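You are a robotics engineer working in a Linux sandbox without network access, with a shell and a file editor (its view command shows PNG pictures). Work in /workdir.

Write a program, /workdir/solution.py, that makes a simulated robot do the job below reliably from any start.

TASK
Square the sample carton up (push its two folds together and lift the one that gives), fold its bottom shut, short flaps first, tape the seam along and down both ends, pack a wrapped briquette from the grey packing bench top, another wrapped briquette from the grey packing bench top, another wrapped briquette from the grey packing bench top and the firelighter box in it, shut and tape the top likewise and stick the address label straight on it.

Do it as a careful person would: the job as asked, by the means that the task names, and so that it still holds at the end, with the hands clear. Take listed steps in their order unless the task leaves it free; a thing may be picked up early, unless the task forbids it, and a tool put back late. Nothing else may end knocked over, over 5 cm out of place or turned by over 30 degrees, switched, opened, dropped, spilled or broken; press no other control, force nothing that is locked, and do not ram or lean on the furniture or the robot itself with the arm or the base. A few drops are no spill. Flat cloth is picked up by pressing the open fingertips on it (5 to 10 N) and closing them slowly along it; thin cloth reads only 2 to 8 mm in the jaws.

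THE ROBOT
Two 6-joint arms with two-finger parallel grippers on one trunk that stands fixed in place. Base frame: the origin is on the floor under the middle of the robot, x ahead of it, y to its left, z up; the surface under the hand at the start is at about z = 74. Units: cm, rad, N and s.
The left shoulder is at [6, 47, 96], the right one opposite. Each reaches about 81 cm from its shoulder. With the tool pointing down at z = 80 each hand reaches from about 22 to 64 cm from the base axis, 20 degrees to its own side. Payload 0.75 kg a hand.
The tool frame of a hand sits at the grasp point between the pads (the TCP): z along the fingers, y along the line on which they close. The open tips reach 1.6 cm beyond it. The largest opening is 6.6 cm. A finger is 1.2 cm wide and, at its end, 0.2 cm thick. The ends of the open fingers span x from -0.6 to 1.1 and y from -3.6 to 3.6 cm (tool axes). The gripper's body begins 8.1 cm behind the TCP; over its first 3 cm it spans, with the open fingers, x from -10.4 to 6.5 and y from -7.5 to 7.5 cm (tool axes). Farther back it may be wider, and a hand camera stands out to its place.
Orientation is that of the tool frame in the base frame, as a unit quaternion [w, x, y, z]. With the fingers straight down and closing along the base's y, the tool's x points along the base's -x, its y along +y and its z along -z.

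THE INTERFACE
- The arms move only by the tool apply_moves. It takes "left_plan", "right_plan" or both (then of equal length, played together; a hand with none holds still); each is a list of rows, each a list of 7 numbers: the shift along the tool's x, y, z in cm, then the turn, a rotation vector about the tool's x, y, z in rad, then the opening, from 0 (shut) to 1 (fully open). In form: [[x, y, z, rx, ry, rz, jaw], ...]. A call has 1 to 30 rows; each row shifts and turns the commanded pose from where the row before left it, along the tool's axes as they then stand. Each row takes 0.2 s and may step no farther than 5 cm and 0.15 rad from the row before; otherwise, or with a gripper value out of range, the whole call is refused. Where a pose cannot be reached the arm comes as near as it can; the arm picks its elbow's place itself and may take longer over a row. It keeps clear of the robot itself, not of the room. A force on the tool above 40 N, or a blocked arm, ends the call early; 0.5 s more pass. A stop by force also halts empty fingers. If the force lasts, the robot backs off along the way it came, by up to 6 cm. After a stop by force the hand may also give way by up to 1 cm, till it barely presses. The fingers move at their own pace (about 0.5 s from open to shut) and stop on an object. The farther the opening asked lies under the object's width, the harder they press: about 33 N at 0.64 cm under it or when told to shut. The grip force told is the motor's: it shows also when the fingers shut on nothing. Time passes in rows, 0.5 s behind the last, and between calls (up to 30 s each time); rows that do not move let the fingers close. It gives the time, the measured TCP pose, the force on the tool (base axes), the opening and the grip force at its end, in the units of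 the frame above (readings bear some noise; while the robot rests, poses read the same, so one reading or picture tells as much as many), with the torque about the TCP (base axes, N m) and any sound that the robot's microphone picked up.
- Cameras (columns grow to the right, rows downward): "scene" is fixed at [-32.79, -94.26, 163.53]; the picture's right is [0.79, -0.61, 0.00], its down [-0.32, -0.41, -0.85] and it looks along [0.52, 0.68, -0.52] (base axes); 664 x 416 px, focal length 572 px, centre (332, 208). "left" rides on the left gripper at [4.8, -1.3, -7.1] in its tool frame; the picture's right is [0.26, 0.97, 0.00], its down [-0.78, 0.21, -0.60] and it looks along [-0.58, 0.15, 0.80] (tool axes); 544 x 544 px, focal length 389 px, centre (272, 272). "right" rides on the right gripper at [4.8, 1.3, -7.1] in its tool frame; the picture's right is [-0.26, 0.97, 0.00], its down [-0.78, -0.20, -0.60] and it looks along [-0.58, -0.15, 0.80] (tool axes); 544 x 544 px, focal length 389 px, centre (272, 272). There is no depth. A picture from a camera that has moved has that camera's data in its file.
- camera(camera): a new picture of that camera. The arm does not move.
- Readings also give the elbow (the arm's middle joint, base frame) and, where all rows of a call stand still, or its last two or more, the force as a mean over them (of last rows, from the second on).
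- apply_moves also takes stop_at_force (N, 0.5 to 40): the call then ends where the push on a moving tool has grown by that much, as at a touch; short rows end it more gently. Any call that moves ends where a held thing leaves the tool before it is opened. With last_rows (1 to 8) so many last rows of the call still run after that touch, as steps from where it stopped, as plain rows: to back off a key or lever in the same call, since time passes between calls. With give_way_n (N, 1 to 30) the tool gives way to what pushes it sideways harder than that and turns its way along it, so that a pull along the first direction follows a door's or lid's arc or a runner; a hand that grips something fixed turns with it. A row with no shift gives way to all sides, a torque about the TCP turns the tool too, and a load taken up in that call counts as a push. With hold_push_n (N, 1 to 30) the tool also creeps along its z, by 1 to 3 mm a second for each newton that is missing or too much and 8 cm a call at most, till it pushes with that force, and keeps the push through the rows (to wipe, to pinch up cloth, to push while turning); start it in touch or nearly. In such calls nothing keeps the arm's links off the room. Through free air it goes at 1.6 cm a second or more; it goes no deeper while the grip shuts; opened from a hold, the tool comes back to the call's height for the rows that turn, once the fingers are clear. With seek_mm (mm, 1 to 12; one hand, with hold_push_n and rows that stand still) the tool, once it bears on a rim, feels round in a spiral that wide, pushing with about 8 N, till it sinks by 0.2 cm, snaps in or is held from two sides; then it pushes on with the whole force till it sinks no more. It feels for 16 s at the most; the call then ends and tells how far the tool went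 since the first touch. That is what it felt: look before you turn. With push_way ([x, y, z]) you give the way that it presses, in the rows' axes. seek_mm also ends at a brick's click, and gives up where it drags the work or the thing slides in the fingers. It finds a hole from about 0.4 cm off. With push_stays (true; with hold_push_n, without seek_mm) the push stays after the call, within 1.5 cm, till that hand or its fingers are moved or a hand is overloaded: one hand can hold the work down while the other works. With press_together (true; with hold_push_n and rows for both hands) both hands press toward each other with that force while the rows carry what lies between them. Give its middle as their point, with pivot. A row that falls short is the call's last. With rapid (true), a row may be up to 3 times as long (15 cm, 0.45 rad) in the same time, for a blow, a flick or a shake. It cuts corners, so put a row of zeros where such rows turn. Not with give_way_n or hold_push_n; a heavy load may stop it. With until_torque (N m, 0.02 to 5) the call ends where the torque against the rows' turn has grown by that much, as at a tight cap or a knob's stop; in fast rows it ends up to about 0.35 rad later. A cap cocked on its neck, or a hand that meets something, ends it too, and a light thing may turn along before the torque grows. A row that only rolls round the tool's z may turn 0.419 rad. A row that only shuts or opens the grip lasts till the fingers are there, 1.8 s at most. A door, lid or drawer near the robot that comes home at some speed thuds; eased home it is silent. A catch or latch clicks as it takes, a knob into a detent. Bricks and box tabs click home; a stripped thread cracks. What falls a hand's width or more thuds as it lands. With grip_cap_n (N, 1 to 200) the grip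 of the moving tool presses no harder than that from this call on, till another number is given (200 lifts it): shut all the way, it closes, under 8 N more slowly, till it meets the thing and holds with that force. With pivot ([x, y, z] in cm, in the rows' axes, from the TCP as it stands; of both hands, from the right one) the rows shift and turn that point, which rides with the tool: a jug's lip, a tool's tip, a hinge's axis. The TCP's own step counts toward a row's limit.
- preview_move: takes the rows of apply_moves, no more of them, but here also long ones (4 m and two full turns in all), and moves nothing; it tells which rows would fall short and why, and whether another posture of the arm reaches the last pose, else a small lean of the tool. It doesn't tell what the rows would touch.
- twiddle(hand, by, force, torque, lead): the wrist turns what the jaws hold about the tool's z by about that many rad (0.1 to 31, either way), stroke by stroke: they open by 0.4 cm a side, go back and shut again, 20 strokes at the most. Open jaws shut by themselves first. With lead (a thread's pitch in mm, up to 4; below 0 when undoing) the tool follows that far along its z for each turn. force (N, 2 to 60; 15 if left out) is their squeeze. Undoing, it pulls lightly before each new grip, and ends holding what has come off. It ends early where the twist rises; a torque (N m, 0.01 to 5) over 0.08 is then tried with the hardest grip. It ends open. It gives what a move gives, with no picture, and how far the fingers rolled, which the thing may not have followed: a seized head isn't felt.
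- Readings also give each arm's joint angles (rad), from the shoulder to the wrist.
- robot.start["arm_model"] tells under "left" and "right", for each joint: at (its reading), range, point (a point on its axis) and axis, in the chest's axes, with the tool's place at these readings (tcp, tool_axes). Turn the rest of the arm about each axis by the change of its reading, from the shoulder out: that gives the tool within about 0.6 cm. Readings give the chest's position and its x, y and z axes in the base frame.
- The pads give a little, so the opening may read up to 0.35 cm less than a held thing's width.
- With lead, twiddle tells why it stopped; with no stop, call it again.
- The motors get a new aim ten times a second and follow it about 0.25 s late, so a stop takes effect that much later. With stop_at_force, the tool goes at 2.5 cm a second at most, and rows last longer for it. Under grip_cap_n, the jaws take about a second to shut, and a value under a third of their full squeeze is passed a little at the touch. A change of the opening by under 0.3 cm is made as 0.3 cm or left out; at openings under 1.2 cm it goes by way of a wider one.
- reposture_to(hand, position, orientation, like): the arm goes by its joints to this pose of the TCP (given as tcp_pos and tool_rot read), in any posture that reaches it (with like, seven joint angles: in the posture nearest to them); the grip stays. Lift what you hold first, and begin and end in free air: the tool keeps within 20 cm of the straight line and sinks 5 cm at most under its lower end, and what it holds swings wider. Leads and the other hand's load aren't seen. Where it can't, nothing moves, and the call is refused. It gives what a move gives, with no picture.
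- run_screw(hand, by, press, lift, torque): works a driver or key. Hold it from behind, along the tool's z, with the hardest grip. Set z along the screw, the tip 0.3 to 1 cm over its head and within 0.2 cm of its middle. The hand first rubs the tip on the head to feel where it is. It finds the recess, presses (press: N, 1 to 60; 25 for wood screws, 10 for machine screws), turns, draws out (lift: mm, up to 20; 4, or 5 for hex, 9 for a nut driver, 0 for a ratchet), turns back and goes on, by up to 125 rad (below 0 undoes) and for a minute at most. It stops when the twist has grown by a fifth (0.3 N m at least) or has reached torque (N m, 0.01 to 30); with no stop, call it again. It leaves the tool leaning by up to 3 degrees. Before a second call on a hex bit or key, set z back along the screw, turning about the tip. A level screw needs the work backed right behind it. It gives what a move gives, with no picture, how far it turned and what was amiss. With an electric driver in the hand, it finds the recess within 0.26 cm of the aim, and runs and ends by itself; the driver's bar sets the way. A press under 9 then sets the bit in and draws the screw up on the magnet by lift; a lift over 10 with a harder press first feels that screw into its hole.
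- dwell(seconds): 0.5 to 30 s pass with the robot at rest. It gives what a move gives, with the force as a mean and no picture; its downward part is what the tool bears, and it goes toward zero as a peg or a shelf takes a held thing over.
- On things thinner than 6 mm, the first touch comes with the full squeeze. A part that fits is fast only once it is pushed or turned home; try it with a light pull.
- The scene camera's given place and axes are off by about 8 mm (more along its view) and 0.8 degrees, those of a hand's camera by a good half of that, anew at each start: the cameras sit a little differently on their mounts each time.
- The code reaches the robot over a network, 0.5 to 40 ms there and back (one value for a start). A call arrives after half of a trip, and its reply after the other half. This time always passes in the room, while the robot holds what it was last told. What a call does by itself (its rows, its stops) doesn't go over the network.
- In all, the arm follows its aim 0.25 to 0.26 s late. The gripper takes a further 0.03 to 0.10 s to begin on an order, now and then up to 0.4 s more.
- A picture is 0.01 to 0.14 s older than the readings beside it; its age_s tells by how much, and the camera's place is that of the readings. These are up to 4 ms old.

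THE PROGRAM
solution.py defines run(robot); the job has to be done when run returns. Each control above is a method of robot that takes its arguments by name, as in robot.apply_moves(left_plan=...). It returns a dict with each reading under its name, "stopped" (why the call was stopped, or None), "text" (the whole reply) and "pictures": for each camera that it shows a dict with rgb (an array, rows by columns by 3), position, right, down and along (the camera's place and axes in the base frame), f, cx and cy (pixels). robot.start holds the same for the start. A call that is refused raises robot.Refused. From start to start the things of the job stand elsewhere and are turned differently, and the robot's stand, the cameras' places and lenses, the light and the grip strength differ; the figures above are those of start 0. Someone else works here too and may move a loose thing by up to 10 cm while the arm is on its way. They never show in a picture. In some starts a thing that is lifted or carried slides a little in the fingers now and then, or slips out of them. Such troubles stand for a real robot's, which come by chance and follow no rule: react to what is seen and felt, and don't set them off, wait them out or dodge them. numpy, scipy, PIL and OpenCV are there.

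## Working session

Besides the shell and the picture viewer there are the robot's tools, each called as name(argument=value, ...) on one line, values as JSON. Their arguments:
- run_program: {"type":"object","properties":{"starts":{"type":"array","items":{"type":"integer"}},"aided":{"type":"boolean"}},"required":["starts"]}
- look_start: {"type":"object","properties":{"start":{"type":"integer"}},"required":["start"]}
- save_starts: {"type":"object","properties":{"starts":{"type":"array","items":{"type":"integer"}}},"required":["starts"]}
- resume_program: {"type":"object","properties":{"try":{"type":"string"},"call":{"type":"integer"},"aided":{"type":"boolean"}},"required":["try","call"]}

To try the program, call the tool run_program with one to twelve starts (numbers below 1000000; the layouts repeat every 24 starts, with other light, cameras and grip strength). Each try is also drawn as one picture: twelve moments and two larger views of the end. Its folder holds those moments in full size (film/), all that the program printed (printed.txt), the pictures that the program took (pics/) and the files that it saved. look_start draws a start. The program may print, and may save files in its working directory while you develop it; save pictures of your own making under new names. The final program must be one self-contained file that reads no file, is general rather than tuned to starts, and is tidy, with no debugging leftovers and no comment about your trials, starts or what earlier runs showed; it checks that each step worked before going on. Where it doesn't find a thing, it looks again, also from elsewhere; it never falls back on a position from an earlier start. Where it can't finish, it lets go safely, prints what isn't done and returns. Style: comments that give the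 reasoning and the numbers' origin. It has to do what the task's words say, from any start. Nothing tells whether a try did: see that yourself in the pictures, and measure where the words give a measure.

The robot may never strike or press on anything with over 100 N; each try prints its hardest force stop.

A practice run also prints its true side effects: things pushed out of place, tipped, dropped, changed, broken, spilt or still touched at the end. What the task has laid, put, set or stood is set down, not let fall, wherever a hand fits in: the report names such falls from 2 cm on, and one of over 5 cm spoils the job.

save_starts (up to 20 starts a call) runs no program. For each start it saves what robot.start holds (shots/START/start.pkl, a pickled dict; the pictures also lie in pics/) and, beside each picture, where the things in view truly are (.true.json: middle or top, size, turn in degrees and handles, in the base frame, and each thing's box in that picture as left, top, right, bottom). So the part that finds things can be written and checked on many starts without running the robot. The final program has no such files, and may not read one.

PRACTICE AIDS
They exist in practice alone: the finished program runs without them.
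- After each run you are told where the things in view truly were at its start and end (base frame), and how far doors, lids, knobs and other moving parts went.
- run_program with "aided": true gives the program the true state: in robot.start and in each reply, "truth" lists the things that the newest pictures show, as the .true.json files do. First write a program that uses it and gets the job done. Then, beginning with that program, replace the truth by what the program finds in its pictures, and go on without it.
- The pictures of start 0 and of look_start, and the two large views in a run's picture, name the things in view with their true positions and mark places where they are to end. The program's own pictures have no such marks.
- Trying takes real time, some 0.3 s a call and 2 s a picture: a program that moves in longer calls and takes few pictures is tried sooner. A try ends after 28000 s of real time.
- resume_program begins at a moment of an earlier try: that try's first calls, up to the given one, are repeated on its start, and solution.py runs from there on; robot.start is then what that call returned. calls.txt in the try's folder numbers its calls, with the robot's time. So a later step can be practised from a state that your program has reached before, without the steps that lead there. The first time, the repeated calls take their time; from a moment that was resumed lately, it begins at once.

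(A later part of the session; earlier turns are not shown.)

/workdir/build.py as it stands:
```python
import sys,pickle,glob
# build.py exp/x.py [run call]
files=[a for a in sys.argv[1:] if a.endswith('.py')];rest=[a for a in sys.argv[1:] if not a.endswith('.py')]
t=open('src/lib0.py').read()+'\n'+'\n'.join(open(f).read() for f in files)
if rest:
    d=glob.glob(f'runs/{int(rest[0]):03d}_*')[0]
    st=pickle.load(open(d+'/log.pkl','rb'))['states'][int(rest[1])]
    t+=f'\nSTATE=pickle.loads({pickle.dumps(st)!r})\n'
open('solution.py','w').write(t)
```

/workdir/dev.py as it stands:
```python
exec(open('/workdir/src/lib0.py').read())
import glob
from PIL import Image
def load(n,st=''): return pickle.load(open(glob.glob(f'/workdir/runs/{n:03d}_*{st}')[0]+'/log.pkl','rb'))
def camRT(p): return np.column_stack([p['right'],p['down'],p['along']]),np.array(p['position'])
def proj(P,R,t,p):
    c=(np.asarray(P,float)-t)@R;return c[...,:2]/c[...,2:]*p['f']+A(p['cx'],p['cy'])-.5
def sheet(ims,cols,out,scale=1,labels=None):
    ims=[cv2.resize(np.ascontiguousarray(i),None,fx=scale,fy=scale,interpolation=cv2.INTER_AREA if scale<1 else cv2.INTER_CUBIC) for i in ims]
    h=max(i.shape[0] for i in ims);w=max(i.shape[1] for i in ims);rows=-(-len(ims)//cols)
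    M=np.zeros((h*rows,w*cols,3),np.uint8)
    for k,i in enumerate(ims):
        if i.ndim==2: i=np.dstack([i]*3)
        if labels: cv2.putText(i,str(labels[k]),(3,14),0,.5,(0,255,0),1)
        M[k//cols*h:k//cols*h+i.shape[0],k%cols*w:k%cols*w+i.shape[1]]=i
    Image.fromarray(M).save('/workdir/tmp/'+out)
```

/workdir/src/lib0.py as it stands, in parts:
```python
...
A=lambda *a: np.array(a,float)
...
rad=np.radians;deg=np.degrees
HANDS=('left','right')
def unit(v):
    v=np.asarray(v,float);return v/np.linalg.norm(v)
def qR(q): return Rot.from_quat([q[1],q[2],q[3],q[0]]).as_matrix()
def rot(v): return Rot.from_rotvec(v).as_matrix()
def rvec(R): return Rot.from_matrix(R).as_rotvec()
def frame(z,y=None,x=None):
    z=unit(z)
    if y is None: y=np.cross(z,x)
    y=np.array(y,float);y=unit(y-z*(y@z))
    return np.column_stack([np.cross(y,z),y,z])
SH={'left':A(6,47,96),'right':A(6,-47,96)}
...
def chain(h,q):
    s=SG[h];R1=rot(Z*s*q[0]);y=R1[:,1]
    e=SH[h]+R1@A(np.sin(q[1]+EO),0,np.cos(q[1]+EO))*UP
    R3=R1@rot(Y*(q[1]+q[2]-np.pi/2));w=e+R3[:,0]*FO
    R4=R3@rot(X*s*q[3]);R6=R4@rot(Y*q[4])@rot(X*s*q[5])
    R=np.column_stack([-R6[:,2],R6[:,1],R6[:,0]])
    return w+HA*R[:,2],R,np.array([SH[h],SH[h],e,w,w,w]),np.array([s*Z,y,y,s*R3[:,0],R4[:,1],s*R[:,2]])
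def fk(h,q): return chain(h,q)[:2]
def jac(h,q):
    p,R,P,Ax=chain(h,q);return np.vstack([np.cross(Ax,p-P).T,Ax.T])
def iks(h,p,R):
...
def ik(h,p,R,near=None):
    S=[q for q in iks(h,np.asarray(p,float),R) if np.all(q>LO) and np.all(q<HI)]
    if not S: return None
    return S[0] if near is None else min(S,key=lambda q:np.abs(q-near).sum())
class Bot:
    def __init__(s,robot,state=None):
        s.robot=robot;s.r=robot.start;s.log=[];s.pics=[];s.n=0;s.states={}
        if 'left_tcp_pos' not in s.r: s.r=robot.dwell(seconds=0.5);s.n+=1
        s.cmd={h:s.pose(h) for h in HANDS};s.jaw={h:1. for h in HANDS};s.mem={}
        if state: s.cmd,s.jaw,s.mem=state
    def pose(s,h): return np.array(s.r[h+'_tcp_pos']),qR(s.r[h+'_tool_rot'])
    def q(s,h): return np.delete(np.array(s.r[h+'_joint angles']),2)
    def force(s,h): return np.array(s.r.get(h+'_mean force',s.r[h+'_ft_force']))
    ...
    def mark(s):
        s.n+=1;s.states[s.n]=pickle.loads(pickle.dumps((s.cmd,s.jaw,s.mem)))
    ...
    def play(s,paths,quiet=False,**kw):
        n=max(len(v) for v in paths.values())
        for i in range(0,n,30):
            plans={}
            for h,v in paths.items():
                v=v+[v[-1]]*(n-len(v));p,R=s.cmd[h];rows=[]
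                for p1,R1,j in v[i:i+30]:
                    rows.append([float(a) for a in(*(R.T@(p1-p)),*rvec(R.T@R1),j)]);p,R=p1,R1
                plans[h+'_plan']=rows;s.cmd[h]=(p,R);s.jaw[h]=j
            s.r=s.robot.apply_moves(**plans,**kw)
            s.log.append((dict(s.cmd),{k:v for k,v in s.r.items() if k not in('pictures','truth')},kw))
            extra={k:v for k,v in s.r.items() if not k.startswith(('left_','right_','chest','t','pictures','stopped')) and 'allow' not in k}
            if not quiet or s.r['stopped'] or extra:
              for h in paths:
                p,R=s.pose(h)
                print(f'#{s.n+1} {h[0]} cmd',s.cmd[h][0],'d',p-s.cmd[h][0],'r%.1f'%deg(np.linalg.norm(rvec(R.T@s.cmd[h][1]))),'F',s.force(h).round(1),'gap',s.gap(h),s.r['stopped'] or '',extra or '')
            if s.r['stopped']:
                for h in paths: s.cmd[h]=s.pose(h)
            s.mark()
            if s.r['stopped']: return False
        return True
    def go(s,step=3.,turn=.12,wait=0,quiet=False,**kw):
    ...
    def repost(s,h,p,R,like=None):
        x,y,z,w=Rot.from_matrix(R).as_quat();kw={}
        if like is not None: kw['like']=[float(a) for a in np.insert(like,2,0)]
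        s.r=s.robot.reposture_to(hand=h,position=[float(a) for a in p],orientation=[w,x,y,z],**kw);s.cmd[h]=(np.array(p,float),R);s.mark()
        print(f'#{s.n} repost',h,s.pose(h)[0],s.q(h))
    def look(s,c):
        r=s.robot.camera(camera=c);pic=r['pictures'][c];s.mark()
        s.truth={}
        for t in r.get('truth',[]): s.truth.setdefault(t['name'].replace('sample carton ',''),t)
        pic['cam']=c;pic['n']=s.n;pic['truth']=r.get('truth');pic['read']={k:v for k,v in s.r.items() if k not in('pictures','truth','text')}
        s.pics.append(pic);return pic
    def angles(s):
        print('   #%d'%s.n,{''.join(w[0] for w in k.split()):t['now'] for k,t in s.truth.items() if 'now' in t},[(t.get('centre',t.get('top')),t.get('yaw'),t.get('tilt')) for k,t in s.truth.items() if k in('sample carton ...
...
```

View /workdir/tmp/a.png

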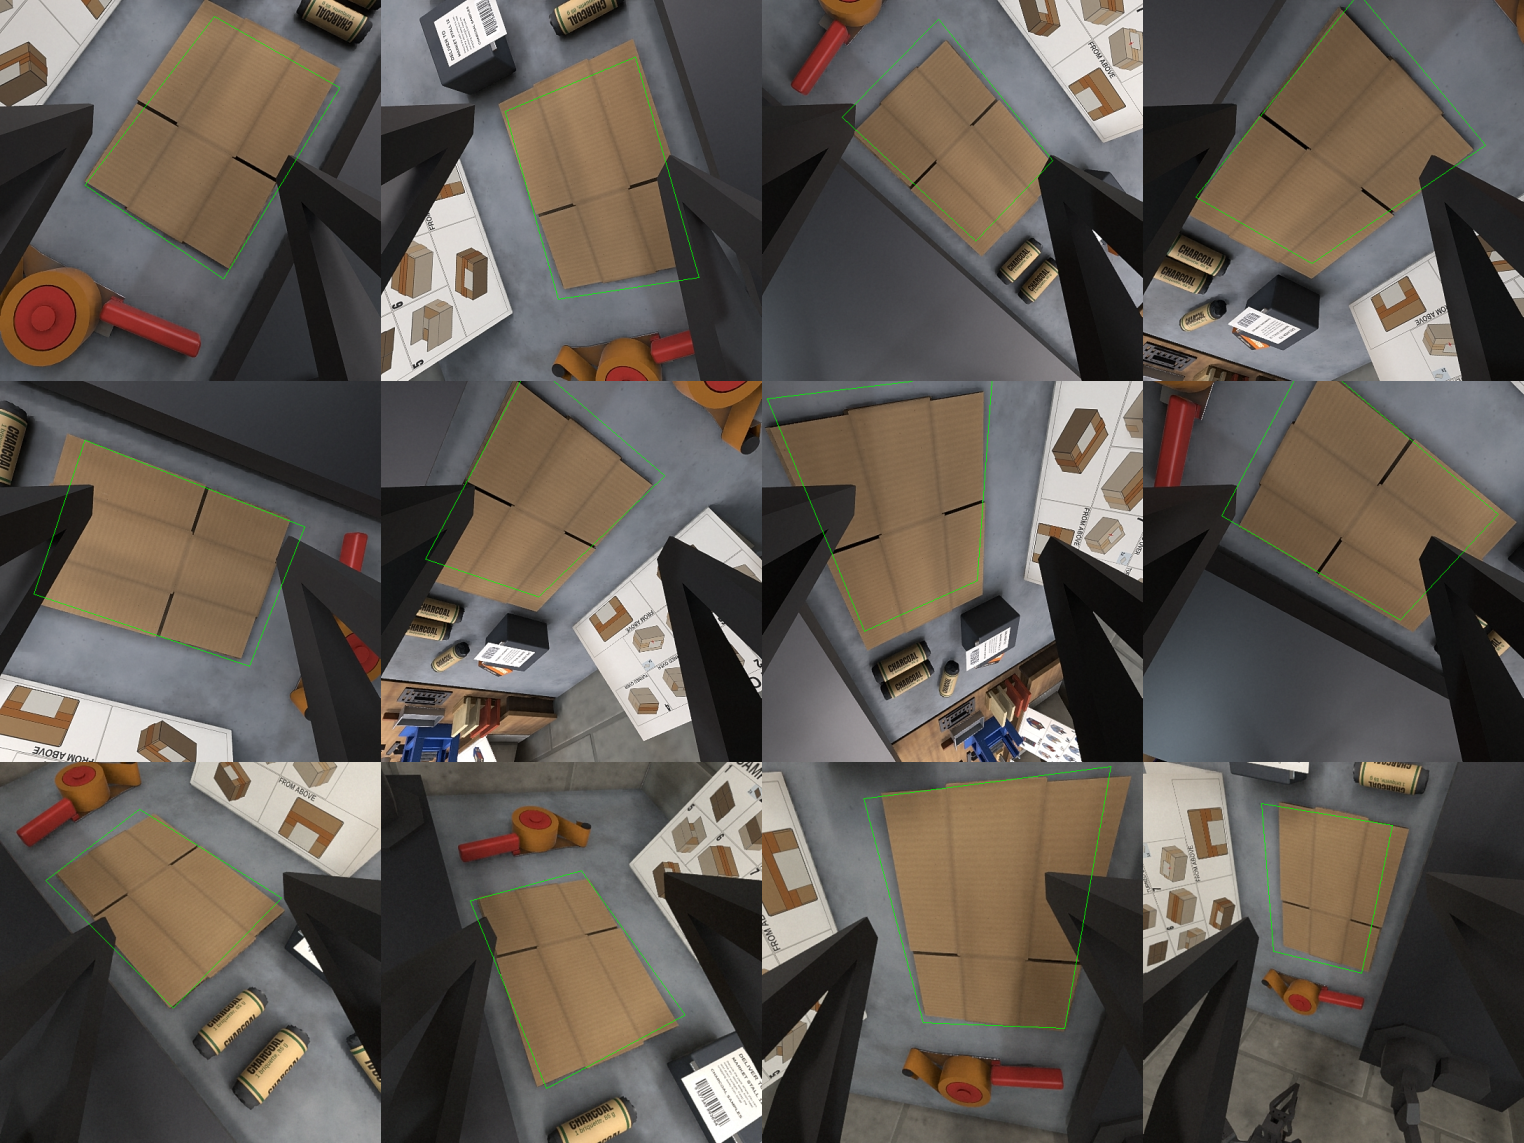

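```bash
cd /workdir; cat > calfit.py <<'E'
from dev import *
from scipy.ndimage import map_coordinates
def feats(p,fm):
    im=cv2.GaussianBlur(p['rgb'].astype(np.float32),(0,0),.7)
    return (im[...,0]-im[...,2]),im.sum(2)/3
def segs(y0):
    # y0: y of fold L ; (a,b,outward,kind,group)
    S=[]
    for sx in(-1,1):
        S.append((A(34.5+sx*12.7,y0-16,75.2),A(34.5+sx*12.7,y0-36,75.2),X*sx,'e',0,[A(-sx*.4,0,-.95)]))
        S.append((A(34.5+sx*12.7,y0-1,74.3),A(34.5+sx*12.7,y0-14,74.3),X*sx,'e',1,[A(0,0,-.3),A(-sx*.4,0,.65)]))
        S.append((A(34.5+sx*6,y0-.3,74.65),A(34.5+sx*12,y0-.3,74.65),Y,'e',2,[A(0,0,-.65)]))
        S.append((A(34.5+sx*6,y0-36.7,75.2),A(34.5+sx*12,y0-36.7,75.2),-Y,'e',3,[A(0,0,-.65)]))
        S.append((A(34.5+sx*5.1,y0-17,75.2),A(34.5+sx*5.1,y0-35,75.2),X*sx,'c',6,[]))
    S.append((A(30.5,y0,74.65),A(38.5,y0,74.65),Y,'e',4,[A(0,0,-.65)]))
    S.append((A(30.5,y0-37,75.2),A(38.5,y0-37,75.2),-Y,'e',5,[A(0,0,-.65)]))
    return S
def match(p,F,fm,S,R,t,rng,sh):
    out=[]
    for a,b,o,kind,g,alt in S:
        P=a+(b-a)*np.linspace(0,1,int(np.linalg.norm(b-a)*2))[:,None];P0=P.copy();P=P+o*sh[g]
        u=proj(P,R,t,p);d=unit(u[-1]-u[0]);n=A(-d[1],d[0])
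        if n@(proj(P[0]+o*.1,R,t,p)-u[0])<0:n=-n
        best=max([A(0,0,0)]+alt,key=lambda v:(proj(P+v,R,t,p)@n).mean());P=P+best;P0=P0+best;u=proj(P,R,t,p)
        if kind=='c' and rng>8: continue
        s=np.arange(-rng-3,rng+3.01,.25);G=u[:,None]+s[:,None]*n
        v=map_coordinates(F[0 if kind=='e' else 1],[G[...,1],G[...,0]],order=1)
        bad=map_coordinates(fm,[G[...,1],G[...,0]],order=0,cval=1)
        if kind=='e': sc=v[:,6:-18]-v[:,18:-6];sc[(bad[:,:-24]+bad[:,24:])>0]=0;th=12
        else: sc=(v[:,:-24]+v[:,24:])/2-v[:,12:-12];sc[bad.any(1)]=0;th=1.5
        k=sc.argmax(1);ok=sc.max(1)>th
        for i in np.where(ok)[0]: out.append([*P0[i],*n,(u[i]@n)+s[k[i]+12],g,*o,1 if kind=='e' else .3])
    return np.array(out)
def res(M,R,t,p,sh): return ((proj(M[:,:3]+M[:,7:10]*sh[M[:,6].astype(int)][:,None],R,t,p)*M[:,3:5]).sum(1)-M[:,5])*M[:,10]
if __name__=='__main__':
  D={};sh=np.zeros(7);ims=[]
  for st,y0 in((10,32.5),(18,32.5),(13,37.5)):
    L=load(4,f'start{st}')
    for h in HANDS:
        P=[p for p in L['pics'] if p['cam']==h]
        fm=cv2.dilate((np.max([cv2.blur(p['rgb'],(5,5)).max(2) for p in P],0)<70).astype(np.uint8),np.ones((9,9)));ims.append(fm*255)
        D[st,h]=[]
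        for p in P:
            R,t=camRT(p);F=feats(p,fm)
            for rng in(45,30,15,8,4,3):
                M=match(p,F,fm,segs(y0),R,t,rng,sh)
                r=least_squares(lambda x:np.r_[res(M,rot(x[:3])@R,t+x[3:],p,sh),x[3:]*(rng-3)],np.zeros(6),loss='soft_l1',f_scale=rng/8)
                R=rot(r.x[:3])@R;t=t+r.x[3:]
            R0,t0=camRT(p);q=np.delete(p['read'][h+'_joint angles'],2)
            if st==10: print(h,q,deg(rvec(R@R0.T)),t-t0,len(M),np.median(np.abs(r.fun)).round(2))
            D[st,h].append(({k:v for k,v in p.items() if k!='rgb'},M,R,t,q,np.median(np.abs(r.fun))))
  pickle.dump(D,open('tmp/cal.pkl','wb'));sheet(ims,6,'a.png',.4)
E
python3 calfit.py
```

```text
left [ 0.24 -0.64  2.31  0.72  0.93  1.86] [ 2.61  0.26 -2.75] [-0.08 -0.88 -0.85] 274 0.22
left [ 0.43 -0.25  1.86  0.61  1.41  0.47] [ 2.74  0.57 -2.78] [ 0.31 -0.3  -0.69] 250 0.22
left [ 0.23 -0.34  2.06  0.33  1.5  -1.21] [ 2.78  1.49 -2.47] [ 0.5  -0.21 -0.03] 258 0.21
left [ 0.87 -0.24  1.71  0.34  1.14  1.75] [ 2.57 -1.05 -2.02] [-0.02  0.18 -1.39] 245 0.23
left [ 0.68 -0.58  1.87 -0.21  1.38 -2.01] [ 4.08  0.06 -0.07] [ 0.29 -0.76 -0.01] 267 0.14
left [-0.04  0.14  1.22  0.8   1.78  2.25] [ 2.24  0.92 -2.21] [-0.01 -0.86 -0.83] 245 0.08
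left [ 1.19 -0.17  1.33 -0.52  1.89 -1.55] [ 4.17 -1.38  0.74] [-0.32 -1.33 -0.09] 260 0.18
left [ 0.16 -0.6   2.12  0.17  1.42 -1.89] [ 3.04  1.51 -1.5 ] [ 0.3  -0.24 -0.07] 250 0.19
left [ 0.49 -0.37  1.51 -0.03  1.88 -1.29] [ 3.76  1.09 -0.42] [ 0.43 -0.7   0.24] 284 0.22
left [ 0.79 -0.36  2.08  0.03  1.4  -0.3 ] [ 3.83  0.31 -1.64] [ 0.72 -0.33 -0.08] 252 0.15
left [-0.24 -0.43  1.92  0.36  1.63 -2.4 ] [ 2.14  2.11 -1.85] [ 0.26 -0.34 -0.06] 269 0.22
left [0.55 0.51 0.93 0.54 2.   0.71] [ 2.92  0.24 -2.19] [-0.01 -0.41 -0.62] 232 0.24
left [0.7  0.45 0.89 0.5  2.09 1.  ] [ 2.86 -0.08 -1.83] [-0.05 -0.23 -0.83] 224 0.25
left [ 0.7  -0.14  1.78  0.45  1.25  1.42] [ 2.64 -0.5  -2.45] [-0.21  0.   -1.22] 225 0.26
left [ 1.01 -0.66  1.85 -0.05  1.26  2.38] [ 3.13 -1.11 -0.47] [ 0.37 -0.2  -1.05] 240 0.22
left [ 0.8  -0.66  2.12 -0.1   1.46 -0.39] [ 3.87  0.3  -0.83] [ 0.81 -0.17  0.09] 238 0.14
left [ 0.21 -0.26  1.65  0.74  1.29  2.13] [ 3.19  0.53 -2.23] [ 0.31 -1.39 -0.85] 284 0.08
left [-0.16 -0.26  1.73  0.4   2.05 -0.56] [ 1.76  2.6  -2.18] [ 0.74 -0.07  0.12] 262 0.22
left [ 0.91 -0.7   2.38 -0.37  1.04 -0.85] [ 3.99 -0.52 -0.45] [ 0.76 -0.3   0.1 ] 266 0.22
left [ 0.98 -0.    1.76  0.14  1.37  0.89] [ 3.04 -0.09 -2.02] [ 0.65  0.21 -0.67] 209 0.23
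left [ 0.3   0.18  1.5   0.26  1.38 -2.44] [ 2.92  1.08 -2.08] [ 0.13 -0.72 -0.56] 227 0.15
left [ 0.73 -0.01  1.46 -0.17  1.57 -2.08] [ 3.99  0.23 -0.79] [ 0.36 -0.79 -0.24] 241 0.19
right [ 1.31  0.07  2.04 -1.22  0.66 -0.68] [-1.75 -2.85  4.93] [-0.92  1.04  1.01] 252 0.22
right [ 0.46 -0.31  1.63  0.14  1.4  -1.73] [-2.92 -2.66  2.  ] [ 0.32 -0.25  0.65] 284 0.14
right [ 1.35 -0.42  2.34 -1.19  0.47 -1.86] [-1.74 -3.82  4.13] [-1.51  0.73  0.69] 270 0.22
right [ 0.67 -0.2   1.42  0.69  1.47  1.21] [-2.11 -3.98  0.63] [-0.52  0.17 -0.39] 284 0.2
right [0.95 0.12 1.34 0.5  0.85 2.12] [-2.2  -4.9   1.36] [-1.36  0.74  0.02] 240 0.23
right [ 1.31 -0.21  2.12 -1.42  0.23 -2.  ] [-1.85 -4.29  3.73] [-1.99  0.63  0.18] 265 0.23
right [ 0.48 -0.19  1.97  0.29  1.16 -1.57] [-2.34 -3.06  3.4 ] [ 0.25 -0.58  0.25] 249 0.22
right [0.3  0.57 1.19 1.2  1.55 1.65] [-3.01 -2.92  1.62] [-0.91  0.64 -0.61] 266 0.23
right [ 1.08  0.63  0.83 -0.15  1.65 -0.64] [-1.07 -3.25  2.79] [-0.04  0.51  0.62] 259 0.26
right [ 1.06 -0.33  1.58 -0.32  1.16 -2.48] [-2.28 -3.88  1.62] [-0.65  0.73  1.05] 250 0.16
right [ 0.93 -0.39  1.91 -0.11  1.09 -1.82] [-1.75 -3.07  2.89] [0.54 0.15 0.94] 262 0.15
right [ 1.28  0.08  0.99 -0.24  1.92 -0.74] [-0.41 -3.22  1.65] [0.11 0.23 0.74] 284 0.24
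right [ 0.2  -0.41  1.76  0.96  1.75  0.82] [-3.   -2.84  0.68] [-0.47 -0.05 -0.59] 279 0.16
right [ 0.84  0.18  1.58  0.54  1.19 -0.36] [-1.45 -3.91  2.84] [ 0.05 -0.03 -0.18] 238 0.24
```

```bash
cd /workdir; cat > calfit2.py <<'E'
from calfit import *
D=pickle.load(open('tmp/cal.pkl','rb'))
def grav(h,q):
    p,R,P,Ax=chain(h,q);w=P[3];e=P[2]
    ms=[(0.79,SH[h]+(e-SH[h])*.68,1),(0.32,e+(w-e)*.35,2),(0.41,e+(w-e)*.84,3),(0.115,w+R[:,2]*4.7,4),(0.6,w+R[:,2]*11,5)]
    return np.array([sum(m*9.81*np.cross(c-P[j],-Z)@Ax[j]/100 for m,c,k in ms if k>=j) for j in range(6)])
G={'off':6,'cam':6,'brot':2,'bpos':3,'sag':3,'play':2,'gain':6,'load':6,'tool':2,'bl':6,'sh':7,'f':1,'len':2,'sgn':6}
def model(x,names,h,d):
    p,M,R1,t1,q,_,g,tau,Rm,tm=d;v={k:np.zeros(n) for k,n in G.items()};i=0
    for k in names: v[k]=x[i:i+G[k]];i+=G[k]
    dq=v['off']+v['gain']*q+v['load']*tau+v['bl']*np.tanh(tau/A(.3,.3,.2,.03,.03,.02))+v['sgn']*np.tanh(g/.03)
    dq[[1,2,4]]+=v['sag']*g[[1,2,4]];dq[3]+=v['play'][0]*g[3]+v['play'][1]*np.tanh(g[3]/.02)
    pp,R=fk(h,q+rad(dq));B=rot(rad([*v['brot'],0]));pp=SH[h]+B@(pp-SH[h])+v['bpos'];R=B@R
    return R@rot(rad(v['cam'][:3]))@Rm,pp+R@(tm+v['cam'][3:]),v,pp,R
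for (st,h),L in D.items():
    for i,d in enumerate(L):
        p,M,R1,t1,q,e=d;r=p['read'];pp,R=fk(h,q);R0,t0=camRT(p)
        tau=jac(h,q).T@np.r_[np.array(r[h+'_ft_force'])/100,r[h+'_wrist_torque']]
        L[i]=(p,M[::6],R1,t1,q,e,grav(h,q),tau,R.T@R0,R.T@(t0-pp))
    D[st,h]=[d for d in L if d[5]<.4]
import sys
if __name__=='__main__':
 for names in [a.split(',') for a in sys.argv[1:]]:
  print(names)
  for (st,h),L in D.items():
    def f(x):
        o=[]
        for d in L:
            R,t,v,_,_=model(x,names,h,d);p=dict(d[0]);p['f']*=1+v['f'][0]/100;o.append(res(d[1],R,t,p,v['sh']))
        return np.r_[np.concatenate(o),x*.5]
    r=least_squares(f,np.zeros(sum(G[k] for k in names)),max_nfev=6);v=model(r.x,names,h,L[0])[2]
    E=np.array([model(r.x,names,h,d)[3]-fk(h,d[4])[0] for d in L])
    print(st,h[0],len(L),'rms %.2f'%np.sqrt((r.fun**2).mean()),*[f'{k}{v[k]}' for k in names],'tcp',E.mean(0),E.std(0))
E
time python3 calfit2.py off,cam,sh off,cam,sh,sag,play off,cam,sh,brot,bpos,sag,play
```

```text
['off', 'cam', 'sh']
10 l 22 rms 0.60 off[-0.15  0.7  -0.66 -2.01  2.19 -0.55] cam[-0.07  0.65  0.9  -0.4   0.24  0.23] sh[ 0.03  0.01  0.4  -0.28  0.51 -0.26 -0.01] tcp [ 0.03  0.73 -0.23] [0.28 0.14 0.26]
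10 r 14 rms 0.47 off[ 1.39  0.19  0.06 -3.49 -1.01 -0.62] cam[-0.01 -0.3  -0.99  0.11 -0.19 -0.23] sh[-0.08 -0.13 -0.17 -0.05 -0.2   0.14 -0.05] tcp [-0.1   0.32 -0.22] [0.55 0.36 0.53]
18 l 22 rms 0.40 off[-0.03  0.43 -0.44  0.04  0.68  1.14] cam[-0.47  0.05 -1.12  0.01  0.1  -0.6 ] sh[-0.02 -0.05  0.03 -0.04  0.11 -0.03 -0.02] tcp [-0.    0.   -0.02] [0.01 0.04 0.06]
18 r 14 rms 0.39 off[ 0.28  0.3   0.09 -1.11 -0.08  0.45] cam[ 0.18  0.1   0.99  0.08 -0.23 -0.25] sh[-0.07 -0.1  -0.08 -0.02 -0.13  0.15 -0.05] tcp [ 0.06  0.01 -0.31] [0.14 0.11 0.17]
13 l 22 rms 0.54 off[ 0.35  0.45 -0.1   0.96 -1.26 -0.67] cam[ 0.39  0.16  0.9   0.62 -0.07 -0.65] sh[-0.06 -0.1  -0.37  0.29 -0.3   0.3  -0.04] tcp [ 0.18 -0.64 -0.09] [0.25 0.15 0.13]
13 r 12 rms 4.41 off[-1.52 -0.34 -1.18  6.17  1.33 -1.2 ] cam[ 1.    0.15 -0.38  0.15  1.31 -0.41] sh[ 0.39  0.41  3.98 -1.91  4.25 -1.7   0.11] tcp [-0.18  0.06  1.38] [0.78 0.48 0.72]
['off', 'cam', 'sh', 'sag', 'play']
10 l 22 rms 0.47 off[ 0.21  1.38 -1.15 -2.01  2.24 -0.41] cam[ 0.    0.48  0.75 -0.36  0.2   0.29] sh[0.06 0.02 0.03 0.24 0.14 0.28 0.01] sag[-0.1  -0.   -0.21] play[-0.82  0.07] tcp [ 0.08  0.46 -0.12] [0.23 0.15 0.23]
10 r 14 rms 0.43 off[ 1.36  0.01  0.11 -3.45 -1.02 -0.72] cam[-0.01 -0.25 -0.92  0.1  -0.2  -0.2 ] sh[-0.07 -0.13 -0.17 -0.02 -0.19  0.17 -0.05] sag[-0.    0.03  0.05] play[0.14 0.04] tcp [-0.13  0.25 -0.18] [0.53 0.35 0.53]
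18 l 22 rms 0.36 off[ 0.07  0.63 -0.88  0.06  0.75  1.22] cam[-0.43 -0.   -1.14  0.    0.1  -0.49] sh[-0.01 -0.05 -0.12  0.14 -0.04  0.15 -0.02] sag[-0.04  0.07 -0.12] play[-0.2   0.04] tcp [-0.   -0.07  0.07] [0.04 0.05 0.04]
18 r 14 rms 0.38 off[ 0.3   0.37 -0.11 -1.1  -0.08  0.45] cam[ 0.18  0.11  1.01  0.08 -0.22 -0.23] sh[-0.06 -0.09  0.02 -0.09 -0.02  0.09 -0.04] sag[-0.01  0.04  0.07] play[-0.02  0.01] tcp [ 0.06  0.04 -0.28] [0.14 0.11 0.16]
13 l 22 rms 0.45 off[ 0.12 -0.24  0.62  0.97 -1.28 -0.79] cam[ 0.31  0.23  0.95  0.58 -0.05 -0.43] sh[-0.1  -0.14 -0.2  -0.03 -0.13 -0.02 -0.05] sag[ 0.04 -0.09  0.41] play[ 0.68 -0.02] tcp [ 0.06 -0.4  -0.05] [0.19 0.11 0.12]
13 r 12 rms 3.63 off[-1.53 -2.23 -2.42  7.04  1.53 -1.18] cam[ 0.51  1.19 -1.13 -0.98  0.27  0.69] sh[ 0.27  0.44  5.09 -2.71  5.31 -2.49  0.07] sag[-0.03  0.69 -1.86] play[ 6.13 -0.9 ] tcp [-0.7  -0.54  1.92] [0.96 0.68 0.68]
['off', 'cam', 'sh', 'brot', 'bpos', 'sag', 'play']
10 l 22 rms 0.34 off[ 0.74  0.72 -0.35 -1.91  2.15 -0.58] cam[ 0.12  0.55  0.13 -0.5   0.12  0.5 ] sh[-0.04 -0.09  0.16 -0.18  0.27 -0.14 -0.04] brot[-0.19 -0.28] bpos[ 0.55  0.32 -0.15] sag[-0.02 -0.03  0.22] play[0.04 0.02] tcp [ 0.17  0.73 -0.28] [0.21 0.17 0.22]
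10 r 14 rms 0.41 off[ 1.18 -0.24  0.07 -3.46 -0.99 -0.83] cam[ 0.04 -0.26 -1.02  0.14 -0.23 -0.26] sh[-0.08 -0.11 -0.32  0.26 -0.35  0.45 -0.05] brot[0.04 0.35] bpos[-0.1  -0.23 -0.2 ] sag[ 0.    0.03 -0.06] play[0.01 0.02] tcp [-0.07 -0.11 -0.31] [0.52 0.35 0.55]
18 l 22 rms 0.34 off[ 0.11  0.37 -0.55  0.05  0.71  1.2 ] cam[-0.42  0.06 -1.13 -0.04  0.12 -0.5 ] sh[-0.03 -0.09  0.29 -0.26  0.37 -0.24 -0.02] brot[-0.34  0.08] bpos[ 0.13  0.48 -0.18] sag[-0.01  0.04 -0.  ] play[-0.03  0.03] tcp [ 0.07  0.53 -0.07] [0.02 0.05 0.05]
18 r 14 rms 0.36 off[ 0.43  0.24  0.11 -1.1  -0.08  0.56] cam[ 0.13  0.09  1.01  0.09 -0.23 -0.26] sh[-0.07 -0.08 -0.23  0.2  -0.27  0.38 -0.04] brot[ 0.12 -0.17] bpos[ 0.12 -0.32 -0.24] sag[-0.    0.01  0.06] play[-0.05  0.03] tcp [ 0.03 -0.3  -0.39] [0.13 0.11 0.15]
13 l 22 rms 0.35 off[-0.31  0.42 -0.27  0.92 -1.24 -1.  ] cam[ 0.2   0.21  1.13  0.65 -0.03 -0.4 ] sh[-0.03 -0.09  0.11 -0.12  0.18 -0.11 -0.03] brot[-0.3   0.01] bpos[-0.45  0.29  0.03] sag[-0.02  0.03  0.26] play[0.32 0.01] tcp [-0.07  0.03  0.11] [0.18 0.21 0.12]
13 r 12 rms 3.02 off[ -0.96 -11.94   3.8    7.3    1.93  -0.41] cam[-0.01 -0.53 -0.84  0.76  0.43 -1.62] sh[ 0.18  0.18  1.44 -0.53  1.54 -0.35  0.03] brot[-7.44  1.73] bpos[ 2.16  0.9  -0.85] sag[ 0.29 -0.44 -2.08] play[ 1.83 -0.72] tcp [-0.63  1.    0.18] [2.14 1.85 0.73]
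real	0m5.359s
user	0m10.245s
sys	0m0.048s
```

```bash
cd /workdir; sed -i 's/if d\[5\]<.4\]/if d[5]<.3 and len(d[1])>30 and np.linalg.norm(d[3]-d[0]["position"])<3]/' calfit2.py; python3 calfit2.py off,cam off,cam,sh,bpos off,cam,sh,gain off,cam,sh,bpos,f,bl,sgn
```

```text
['off', 'cam']
10 l 22 rms 0.83 off[ 0.09  0.61 -0.77 -1.91  2.14 -0.63] cam[ 0.03  0.78  0.65 -0.65  0.28  0.45] tcp [-0.04  0.59 -0.11] [0.25 0.13 0.24]
10 r 14 rms 0.64 off[ 1.42  0.05  0.1  -3.49 -1.02 -0.61] cam[-0.   -0.24 -0.99  0.12 -0.15 -0.35] tcp [-0.14  0.3  -0.15] [0.55 0.35 0.53]
18 l 22 rms 0.47 off[ 0.01  0.43 -0.48  0.05  0.68  1.06] cam[-0.46  0.07 -1.23 -0.02  0.08 -0.61] tcp [-0.01 -0.02  0.01] [0.01 0.04 0.06]
18 r 14 rms 0.56 off[ 0.31  0.25  0.08 -1.11 -0.08  0.44] cam[ 0.16  0.15  1.    0.08 -0.24 -0.34] tcp [ 0.04  0.02 -0.26] [0.14 0.11 0.16]
13 l 22 rms 0.72 off[ 0.14  0.76 -0.19  0.9  -1.16 -0.75] cam[ 0.27 -0.02  0.97  0.91 -0.14 -0.86] tcp [ 0.31 -0.57 -0.21] [0.24 0.18 0.15]
13 r 10 rms 0.71 off[-2.59  0.15 -0.2   6.57  1.41 -1.88] cam[ 0.31 -0.09 -1.24  0.46  0.11 -0.89] tcp [ 0.56 -0.4   0.19] [0.91 0.64 0.75]
['off', 'cam', 'sh', 'bpos']
10 l 22 rms 0.37 off[ 0.7   0.27 -0.31 -1.89  2.22 -0.6 ] cam[ 0.09  0.55  0.12 -0.5   0.1   0.38] sh[-0.06 -0.1   0.16 -0.24  0.27 -0.21 -0.04] bpos[ 0.7   0.22 -0.21] tcp [ 0.28  0.67 -0.4 ] [0.24 0.21 0.23]
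10 r 14 rms 0.43 off[ 1.19 -0.13  0.12 -3.46 -1.   -0.77] cam[ 0.05 -0.28 -1.03  0.14 -0.2  -0.26] sh[-0.07 -0.11 -0.39  0.27 -0.42  0.47 -0.05] bpos[-0.24 -0.24 -0.28] tcp [-0.28 -0.07 -0.31] [0.51 0.35 0.53]
18 l 22 rms 0.37 off[ 0.12  0.1  -0.3   0.07  0.72  1.18] cam[-0.43  0.04 -1.22 -0.03  0.09 -0.54] sh[-0.04 -0.09  0.16 -0.23  0.24 -0.23 -0.03] bpos[ 0.14  0.23 -0.18] tcp [-0.02  0.22 -0.1 ] [0.03 0.06 0.04]
18 r 14 rms 0.37 off[ 0.39  0.06  0.18 -1.08 -0.07  0.5 ] cam[ 0.14  0.09  1.01  0.09 -0.24 -0.27] sh[-0.07 -0.08 -0.26  0.22 -0.29  0.4  -0.05] bpos[ 0.13 -0.3  -0.18] tcp [ 0.07 -0.3  -0.37] [0.13 0.1  0.15]
13 l 22 rms 0.37 off[-0.31  0.13 -0.14  0.95 -1.18 -0.96] cam[ 0.18  0.18  1.13  0.68 -0.06 -0.63] sh[-0.03 -0.08  0.09 -0.11  0.16 -0.1  -0.03] bpos[-0.44  0.15 -0.15] tcp [-0.13 -0.16 -0.05] [0.16 0.17 0.13]
13 r 10 rms 0.45 off[-1.86  0.16 -0.14  6.58  1.25 -1.46] cam[-0.01 -0.19 -1.08  0.32  0.03 -0.47] sh[-0.03 -0.09 -0.03 -0.02 -0.1   0.16 -0.04] bpos[ 0.77 -0.71  0.27] tcp [ 0.85 -0.84  0.43] [0.8  0.65 0.75]
['off', 'cam', 'sh', 'gain']
10 l 22 rms 0.46 off[ 0.29  0.83 -1.65 -1.97  1.88 -0.43] cam[ 0.01  0.53  0.65 -0.39  0.18  0.26] sh[ 0.11  0.06 -0.06  0.47  0.05  0.5   0.02] gain[-0.   -0.25  0.29  0.39  0.24  0.02] tcp [ 0.    0.44 -0.03] [0.23 0.15 0.22]
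10 r 14 rms 0.43 off[ 1.29 -0.07  0.34 -3.45 -0.92 -0.77] cam[ 0.02 -0.21 -0.91  0.08 -0.19 -0.2 ] sh[-0.08 -0.13 -0.23  0.03 -0.26  0.22 -0.05] gain[ 0.06 -0.03 -0.04 -0.14 -0.08  0.03] tcp [-0.14  0.21 -0.18] [0.53 0.34 0.53]
18 l 22 rms 0.37 off[ 0.14  0.4  -0.75  0.07  0.59  1.12] cam[-0.44  0.02 -1.27 -0.01  0.08 -0.52] sh[ 0.   -0.04 -0.15  0.22 -0.08  0.23 -0.01] gain[-0.04 -0.17  0.08  0.04  0.07  0.02] tcp [-0.03 -0.09  0.08] [0.03 0.04 0.04]
18 r 14 rms 0.37 off[ 0.35  0.4   0.07 -1.1  -0.02  0.5 ] cam[ 0.18  0.13  0.98  0.07 -0.22 -0.23] sh[-0.07 -0.09  0.03 -0.12 -0.01  0.06 -0.04] gain[-0.02 -0.16 -0.05 -0.01 -0.07  0.02] tcp [ 0.08  0.08 -0.31] [0.16 0.12 0.16]
13 l 22 rms 0.45 off[ 0.05  0.16  0.82  0.94 -0.78 -0.96] cam[ 0.29  0.24  0.85  0.56 -0.07 -0.43] sh[-0.15 -0.18 -0.14 -0.22 -0.07 -0.22 -0.07] gain[-0.03 -0.15 -0.34 -0.41 -0.3   0.01] tcp [ 0.18 -0.42 -0.15] [0.19 0.15 0.13]
13 r 10 rms 0.47 off[-2.1   0.69 -1.81  6.56  1.2  -1.63] cam[ 0.15 -0.2  -1.18  0.36  0.03 -0.58] sh[ 0.07  0.02  1.34 -1.06  1.29 -0.87  0.  ] gain[-0.12  0.15  0.38  0.27  0.25 -0.08] tcp [0.49 0.04 0.46] [0.86 0.59 0.78]
['off', 'cam', 'sh', 'bpos', 'f', 'bl', 'sgn']
10 l 22 rms 0.35 off[ 0.7   0.15 -0.17 -1.9   2.21 -0.56] cam[ 0.07  0.5   0.18 -0.51  0.11  0.51] sh[-0.03 -0.08  0.11 -0.11  0.23 -0.08 -0.03] bpos[ 0.67  0.15 -0.14] f[-0.37] bl[ 0.01  0.03 -0.01 -0.01 -0.01 -0.02] sgn[-0.    0.15 -0.17  0.01  0.03  0.  ] tcp [ 0.26  0.59 -0.34] [0.24 0.2  0.23]
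10 r 14 rms 0.40 off[ 1.24 -0.09  0.12 -3.43 -1.   -0.83] cam[ 0.04 -0.25 -0.91  0.17 -0.17 -0.37] sh[-0.11 -0.16 -0.24 -0.02 -0.27  0.17 -0.07] bpos[-0.11  0.07 -0.3 ] f[0.42] bl[ 0.   -0.01  0.05  0.   -0.02 -0.06] sgn[ 0.   -0.09  0.12  0.02 -0.02  0.  ] tcp [-0.22  0.23 -0.37] [0.51 0.35 0.53]
18 l 22 rms 0.36 off[ 0.05  0.08 -0.16  0.06  0.74  1.12] cam[-0.44  0.04 -1.21 -0.02  0.1  -0.54] sh[-0.06 -0.1   0.01 -0.12  0.09 -0.12 -0.03] bpos[ 0.12  0.03 -0.16] f[0.09] bl[ 0.03  0.01 -0.   -0.    0.    0.  ] sgn[-0.    0.08 -0.16  0.02  0.    0.  ] tcp [-0.    0.05 -0.1 ] [0.03 0.05 0.04]
18 r 14 rms 0.36 off[ 0.4   0.01  0.1  -1.08 -0.06  0.6 ] cam[ 0.12  0.07  0.92  0.07 -0.27 -0.21] sh[-0.06 -0.07 -0.15  0.14 -0.19  0.32 -0.04] bpos[ 0.14 -0.21 -0.2 ] f[-0.23] bl[-0.    0.01 -0.    0.01  0.   -0.03] sgn[ 0.    0.01  0.1   0.01 -0.02  0.  ] tcp [ 0.07 -0.21 -0.39] [0.13 0.09 0.15]
13 l 22 rms 0.36 off[-0.3   0.08 -0.06  0.94 -1.19 -0.99] cam[ 0.19  0.18  1.08  0.68 -0.06 -0.63] sh[-0.05 -0.09  0.07 -0.14  0.14 -0.13 -0.03] bpos[-0.42  0.12 -0.16] f[0.05] bl[ 0.01  0.03 -0.01 -0.    0.01  0.03] sgn[ 0.    0.08 -0.06  0.01 -0.    0.  ] tcp [-0.1  -0.19 -0.09] [0.16 0.17 0.13]
13 r 10 rms 0.42 off[-1.89  0.13 -0.14  6.54  1.31 -1.38] cam[ 0.01 -0.22 -1.19  0.31  0.04 -0.39] sh[-0.03 -0.09  0.13 -0.17  0.06  0.02 -0.04] bpos[ 0.67 -0.64  0.3 ] f[-0.04] bl[ 0.07  0.02  0.02 -0.02 -0.05 -0.05] sgn[ 0.    0.13 -0.14 -0.   -0.03  0.  ] tcp [ 0.79 -0.73  0.47] [0.79 0.64 0.75]
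```

```bash
cd /workdir; python3 - <<'E'
import re
t=open('src/lib0.py').read()
t=t.replace("class Bot:",'''CAL={h:(np.zeros(6),np.zeros(3)) for h in HANDS}
def to_read(h,p,R,near):
    off,bp=CAL[h];S=iks(h,p-bp,R)
    if not S: print('!! unreachable',h,p);return p,R,near
    q=min(S,key=lambda q:np.abs((q-near+np.pi)%(2*np.pi)-np.pi).sum())-off
    return (*fk(h,q),q)
def to_true(h,p,R,near):
    off,bp=CAL[h];S=iks(h,p,R)
    q=min(S,key=lambda q:np.abs(q-near).sum()) if S else near
    p,R=fk(h,q+off);return p+bp,R
def usecal(st):
    C={18:(([.12,.1,-.3,.07,.72,2.3],[.14,.03,-.18]),([.39,.06,.18,-1.08,-.07,1.4],[.13,-.1,-.18]))}[st]
    for h,c in zip(HANDS,C): CAL[h]=(rad(c[0]),np.array(c[1]))
class Bot:''')
t=t.replace("def pose(s,h): return np.array(s.r[h+'_tcp_pos']),qR(s.r[h+'_tool_rot'])","def pose(s,h): return to_true(h,np.array(s.r[h+'_tcp_pos']),qR(s.r[h+'_tool_rot']),s.q(h))")
t=t.replace("""p,R=s.cmd[h];rows=[]
                for p1,R1,j in v[i:i+30]:
""","""p,R,q=to_read(h,*s.cmd[h],s.q(h));rows=[]
                for p2,R2,j in v[i:i+30]:
                    p1,R1,q=to_read(h,p2,R2,q)
""").replace("s.cmd[h]=(p,R);s.jaw[h]=j","s.cmd[h]=(p2,R2);s.jaw[h]=j")
t=t.replace("""        x,y,z,w=Rot.from_matrix(R).as_quat();kw={}
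""","""        s.cmd[h]=(np.array(p,float),R);p,R,like=to_read(h,np.array(p,float),R,s.q(h) if like is None else like)
        x,y,z,w=Rot.from_matrix(R).as_quat();kw={}
""").replace("**kw);s.cmd[h]=(np.array(p,float),R);s.mark()","**kw);s.mark()")
t=t.replace("    def look(s,c):","""    def jgo(s,h,p,R,jaw=None,near=None,**kw):
        q0=ik(h,s.cmd[h][0]-CAL[h][1],s.cmd[h][1],s.q(h));q=ik(h,np.array(p,float)-CAL[h][1],R,q0 if near is None else near)
        m=int(np.abs(q-q0).sum()/.03)+1;W=[fk(h,q0+(q-q0)*i/m) for i in range(1,m+1)];out=[];c=fk(h,q0)
        for i,w in enumerate(W):
            if i==m-1 or np.linalg.norm(W[i+1][0]-c[0])>4 or np.linalg.norm(rvec(c[1].T@W[i+1][1]))>.13: out.append((w[0]+CAL[h][1],w[1],s.jaw[h] if jaw is None else jaw));c=w
        return s.play({h:out},**kw)
    def look(s,c):""")
open('src/lib0.py','w').write(t)
E
cat > exp/sq.py <<'E'
usecal(18)
def main(b):
    D=frame(-Z,Y)
    b.go(left=([32,20,95],D,0),right=([32,-12,103],frame([0,1,-.7],-X)))
    b.look('right')
    b.go(left=([32,20,95],frame(-Z,X),1));b.look('right')
    yL=32.5;x=34.5
    RL=frame(-Z,X)
    s=rad(42);RR=frame([0,np.cos(s),-np.sin(s)],x=-X)
    print(RR,iks('right',A(x,-6,80),RR))
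    up=RR[:,1]*np.sign(RR[2,1])
    tip=lambda y,z:A(x,y,z)+up*3.3-RR[:,2]*1.6
    b.go(left=([x,yL+2,80],RL),right=(tip(-6,84),RR))
    b.go(left=([x,yL+1.6,75.6],RL),right=(tip(-5.5,74.3),RR),step=1)
    b.look('right');b.look('left')
    b.go(right=(tip(-3.5,74.3),),step=.3);b.look('right');b.angles()
    b.go(right=(tip(-2.8,76),),step=.3);b.look('right');b.angles()
    for a in(20,40,60,90,110):
        a0=a-20 if a!=90 else 60
        b.go(right=[(tip(10.5-13*np.cos(rad(t)),74.3+13*np.sin(rad(t))),) for t in np.linspace(max(a0,10),a,4)],step=.7);b.look('scene');b.angles()
    for a in(90,70,50):
        b.go(right=[(tip(10.5-13*np.cos(rad(t)),74.3+13*np.sin(rad(t))),) for t in np.linspace(a+20,a,4)],step=.7);b.look('scene');b.angles()
    b.look('right');b.look('left')
E
python3 build.py exp/sq.py
```

```text
(no output)
```

run_program(starts=[18], aided=true)

```text
start 18: the program ran to its end; ended at 37 s after 30 calls; force stops 0; side effects: none; picture: runs/005_start18/film.png
truly, at the start (base frame, cm): wrapped briquette middle [27.0, -18.9, 75.9], turned 2.0 degrees; sample carton inside top [30.0, 21.5, 81.8], turned -90.0 degrees; wrapped briquette middle [27.0, -26.3, 75.9], turned 4.0 degrees; wrapped briquette middle [27.0, -11.5, 75.9], turned 0.0 degrees; firelighter box middle [46.0, -27.4, 75.5], turned 174.0 degrees; address label middle [44.5, -14.5, 81.5], turned -90.0 degrees; sample carton left wall middle [34.5, 25.0, 74.8], turned to 2.0 degrees (shut 90.0, open 0.0); sample carton left top flap middle [43.0, 25.0, 74.8], turned to 0.0 degrees (shut 90.0, open 0.0); sample carton front top flap middle [43.4, 21.5, 74.2], turned to 0.0 degrees (shut 90.0, open 0.0); sample carton back wall middle [34.5, 6.5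, 75.1], turned to 178.0 degrees (shut 90.0, open 0.0); sample carton back top flap middle [43.4, 6.5, 75.1], turned to 0.0 degrees (shut 90.0, open 0.0); sample carton left bottom flap middle [26.0, 25.0, 74.8], turned to 0.0 degrees (shut 90.0, open 0.0); sample carton front bottom flap middle [25.6, 21.5, 74.2], turned to 0.0 degrees (shut 90.0, open 0.0); sample carton right wall middle [34.5, 3.0, 74.4], turned to 2.0 degrees (shut 90.0, open 0.0); sample carton back bottom flap middle [25.6, 6.5, 75.1], turned to 0.0 degrees (shut 90.0, open 0.0); label feeder middle [47.1, -14.5, 77.7], turned -90.0 degrees
truly, at the end (base frame, cm): sample carton middle [34.6, 21.6, 74.2], turned -90.0 degrees; wrapped briquette middle [27.0, -18.9, 75.9], turned 2.0 degrees; sample carton inside top [30.1, 21.6, 81.8], turned -90.0 degrees; wrapped briquette middle [27.0, -26.3, 75.9], turned 4.0 degrees; wrapped briquette middle [26.9, -10.4, 75.9], turned -2.0 degrees; firelighter box middle [46.0, -27.4, 75.5], turned 174.0 degrees; address label middle [44.5, -14.5, 81.5], turned -90.0 degrees; sample carton left wall middle [34.6, 25.1, 74.8], turned to 2.0 degrees (shut 90.0, open 0.0); sample carton back wall middle [34.5, 6.6, 75.1], turned to 178.0 degrees (shut 90.0, open 0.0); sample carton left top flap middle [43.1, 25.0, 74.8], turned to 0.0 degrees (shut 90.0, open 0.0); sample carton left bottom flap middle [26.1, 25.2, 74.8], turned to 0.0 degrees (shut 90.0, open 0.0); red tape gun middle [35.9, 46.9, 76.9], turned 10.0 degrees; sample carton back bottom flap middle [25.6, 6.7, 75.1], turned to 0.0 degrees (shut 90.0, open 0.0); sample carton back top flap middle [43.3, 6.5, 75.1], turned to 0.0 degrees (shut 90.0, open 0.0); sample carton front top flap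 middle [43.5, 21.5, 74.2], turned to -0.0 degrees (shut 90.0, open 0.0); sample carton front bottom flap middle [25.7, 21.6, 74.2], turned to -0.0 degrees (shut 90.0, open 0.0)
truly, parts that move: sample carton left wall turns from 90 (shut) to 0 (open) degrees: 2 at the start, 2 to 2 on the way, 2 at the end; sample carton left top flap turns from 90 (shut) to 0 (open) degrees: 0 at the start, 0 to 0 on the way, 0 at the end; sample carton front top flap turns from 90 (shut) to 0 (open) degrees: 0 at the start, 0 to 0 on the way, -0 at the end; sample carton back wall turns from 90 (shut) to 0 (open) degrees: 178 at the start, 178 to 178 on the way, 178 at the end; sample carton back top flap turns from 90 (shut) to 0 (open) degrees: 0 at the start, 0 to 0 on the way, 0 at the end; sample carton left bottom flap turns from 90 (shut) to 0 (open) degrees: 0 at the start, 0 to 0 on the way, 0 at the end; sample carton front bottom flap turns from 90 (shut) to 0 (open) degrees: 0 at the start, 0 to 0 on the way, -0 at the end; sample carton right wall turns from 90 (shut) to 0 (open) degrees: 2 at the start, 2 to 2 on the way, 2 at the end
.2 -2.5] gap 6.6  
   #12 {'rw': 2.0, 'lw': 2.0, 'bw': 178.0, 'rbf': -0.0, 'rtf': -0.0, 'ltf': 0.0, 'lbf': 0.0, 'bbf': 0.0, 'btf': 0.0} [([34.6, 21.5, 74.5], -90.0, 2), ([30.1, 21.4, 82.1], -90.0, None)]
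#13 r cmd [34.5  -0.7  82.27] d [-0.19 -0.44 -1.15] r1.5 F [ 1.1  0.2 -2.8] gap 6.6  
   #14 {'rw': 2.0, 'lw': 2.0, 'bw': 178.0, 'rbf': -0.0, 'rtf': -0.0, 'ltf': 0.0, 'lbf': 0.0, 'bbf': 0.0, 'btf': 0.0} [([34.6, 21.6, 74.2], -90.0, 0), ([30.1, 21.6, 81.8], -90.0, None)]
#15 r cmd [34.5   1.56 86.18] d [-0.01 -0.4  -1.26] r1.7 F [-0.2 -0.8 -2.6] gap 6.6  
   #16 {'lw': 2.0, 'rw': 2.0, 'bw': 178.0, 'ltf': 0.0, 'lbf': 0.0, 'rtf': -0.0, 'rbf': -0.0, 'btf': 0.0} [([34.6, 21.6, 74.2], -90.0, 0), ([30.1, 21.6, 81.8], -90.0, None), ([35.9, 46.9, 76.9], 10.0, 0)]
#17 r cmd [34.5   5.02 89.08] d [ 0.1  -0.37 -0.31] r0.7 F [-1.9 -1.7 -0.9] gap 6.6  
   #18 {'lw': 2.0, 'ltf': 0.0, 'lbf': 0.0, 'bw': 178.0, 'rw': 2.0, 'fbf': -0.0, 'btf': 0.0, 'bbf': 0.0} [([34.6, 21.6, 74.2], -90.0, 0), ([30.1, 21.6, 81.8], -90.0, None), ([35.9, 46.9, 76.9], 10.0, 0)]
#19 r cmd [34.5  11.52 90.82] d [ 0.2  -0.25  0.22] r0.4 F [-1.9 -4.1  1.3] gap 6.6  
   #20 {'lw': 2.0, 'ltf': 0.0, 'lbf': 0.0, 'fbf': -0.0, 'bw': 178.0, 'rw': 2.0, 'btf': 0.0, 'bbf': 0.0} [([34.6, 21.6, 74.2], -90.0, 0), ([30.1, 21.6, 81.8], -90.0, None), ([35.9, 46.9, 76.9], 10.0, 0)]
#21 r cmd [34.5  15.97 90.04] d [ 0.3  -0.23  0.12] r0.5 F [-3.8 -5.4  0.8] gap 6.6  
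   #22 {'lw': 2.0, 'ltf': 0.0, 'lbf': 0.0, 'fbf': -0.0, 'bw': 178.0, 'btf': 0.0, 'bbf': 0.0, 'rw': 2.0} [([34.6, 21.6, 74.2], -90.0, 0), ([30.1, 21.6, 81.8], -90.0, None), ([35.9, 46.9, 76.9], 10.0, 0)]
#23 r cmd [34.5  11.52 90.82] d [-0.05  0.06 -1.48] r1.8 F [ 4.6  4.9 -1.5] gap 6.6  
   #24 {'lw': 2.0, 'ltf': 0.0, 'lbf': 0.0, 'bw': 178.0, 'fbf': -0.0, 'rw': 2.0, 'bbf': 0.0, 'btf': 0.0} [([34.6, 21.6, 74.2], -90.0, 0), ([30.1, 21.6, 81.8], -90.0, None), ([35.9, 46.9, 76.9], 10.0, 0)]
#25 r cmd [34.5   7.07 90.04] d [-0.05  0.05 -1.27] r1.7 F [ 4.2  4.8 -1.7] gap 6.6  
   #26 {'lw': 2.0, 'ltf': 0.0, 'lbf': 0.0, 'bw': 178.0, 'rw': 2.0, 'fbf': -0.0, 'bbf': 0.0, 'btf': 0.0} [([34.6, 21.6, 74.2], -90.0, 0), ([30.1, 21.6, 81.8], -90.0, None), ([35.9, 46.9, 76.9], 10.0, 0)]
#27 r cmd [34.5   3.16 87.78] d [-0.13  0.11 -1.04] r1.4 F [ 2.5  4.5 -1.3] gap 6.6  
   #28 {'lw': 2.0, 'bw': 178.0, 'ltf': 0.0, 'lbf': 0.0, 'rw': 2.0, 'rbf': -0.0, 'bbf': 0.0, 'rtf': -0.0} [([34.6, 21.6, 74.2], -90.0, 0), ([30.1, 21.6, 81.8], -90.0, None), ([35.9, 46.9, 76.9], 10.0, 0)]
```

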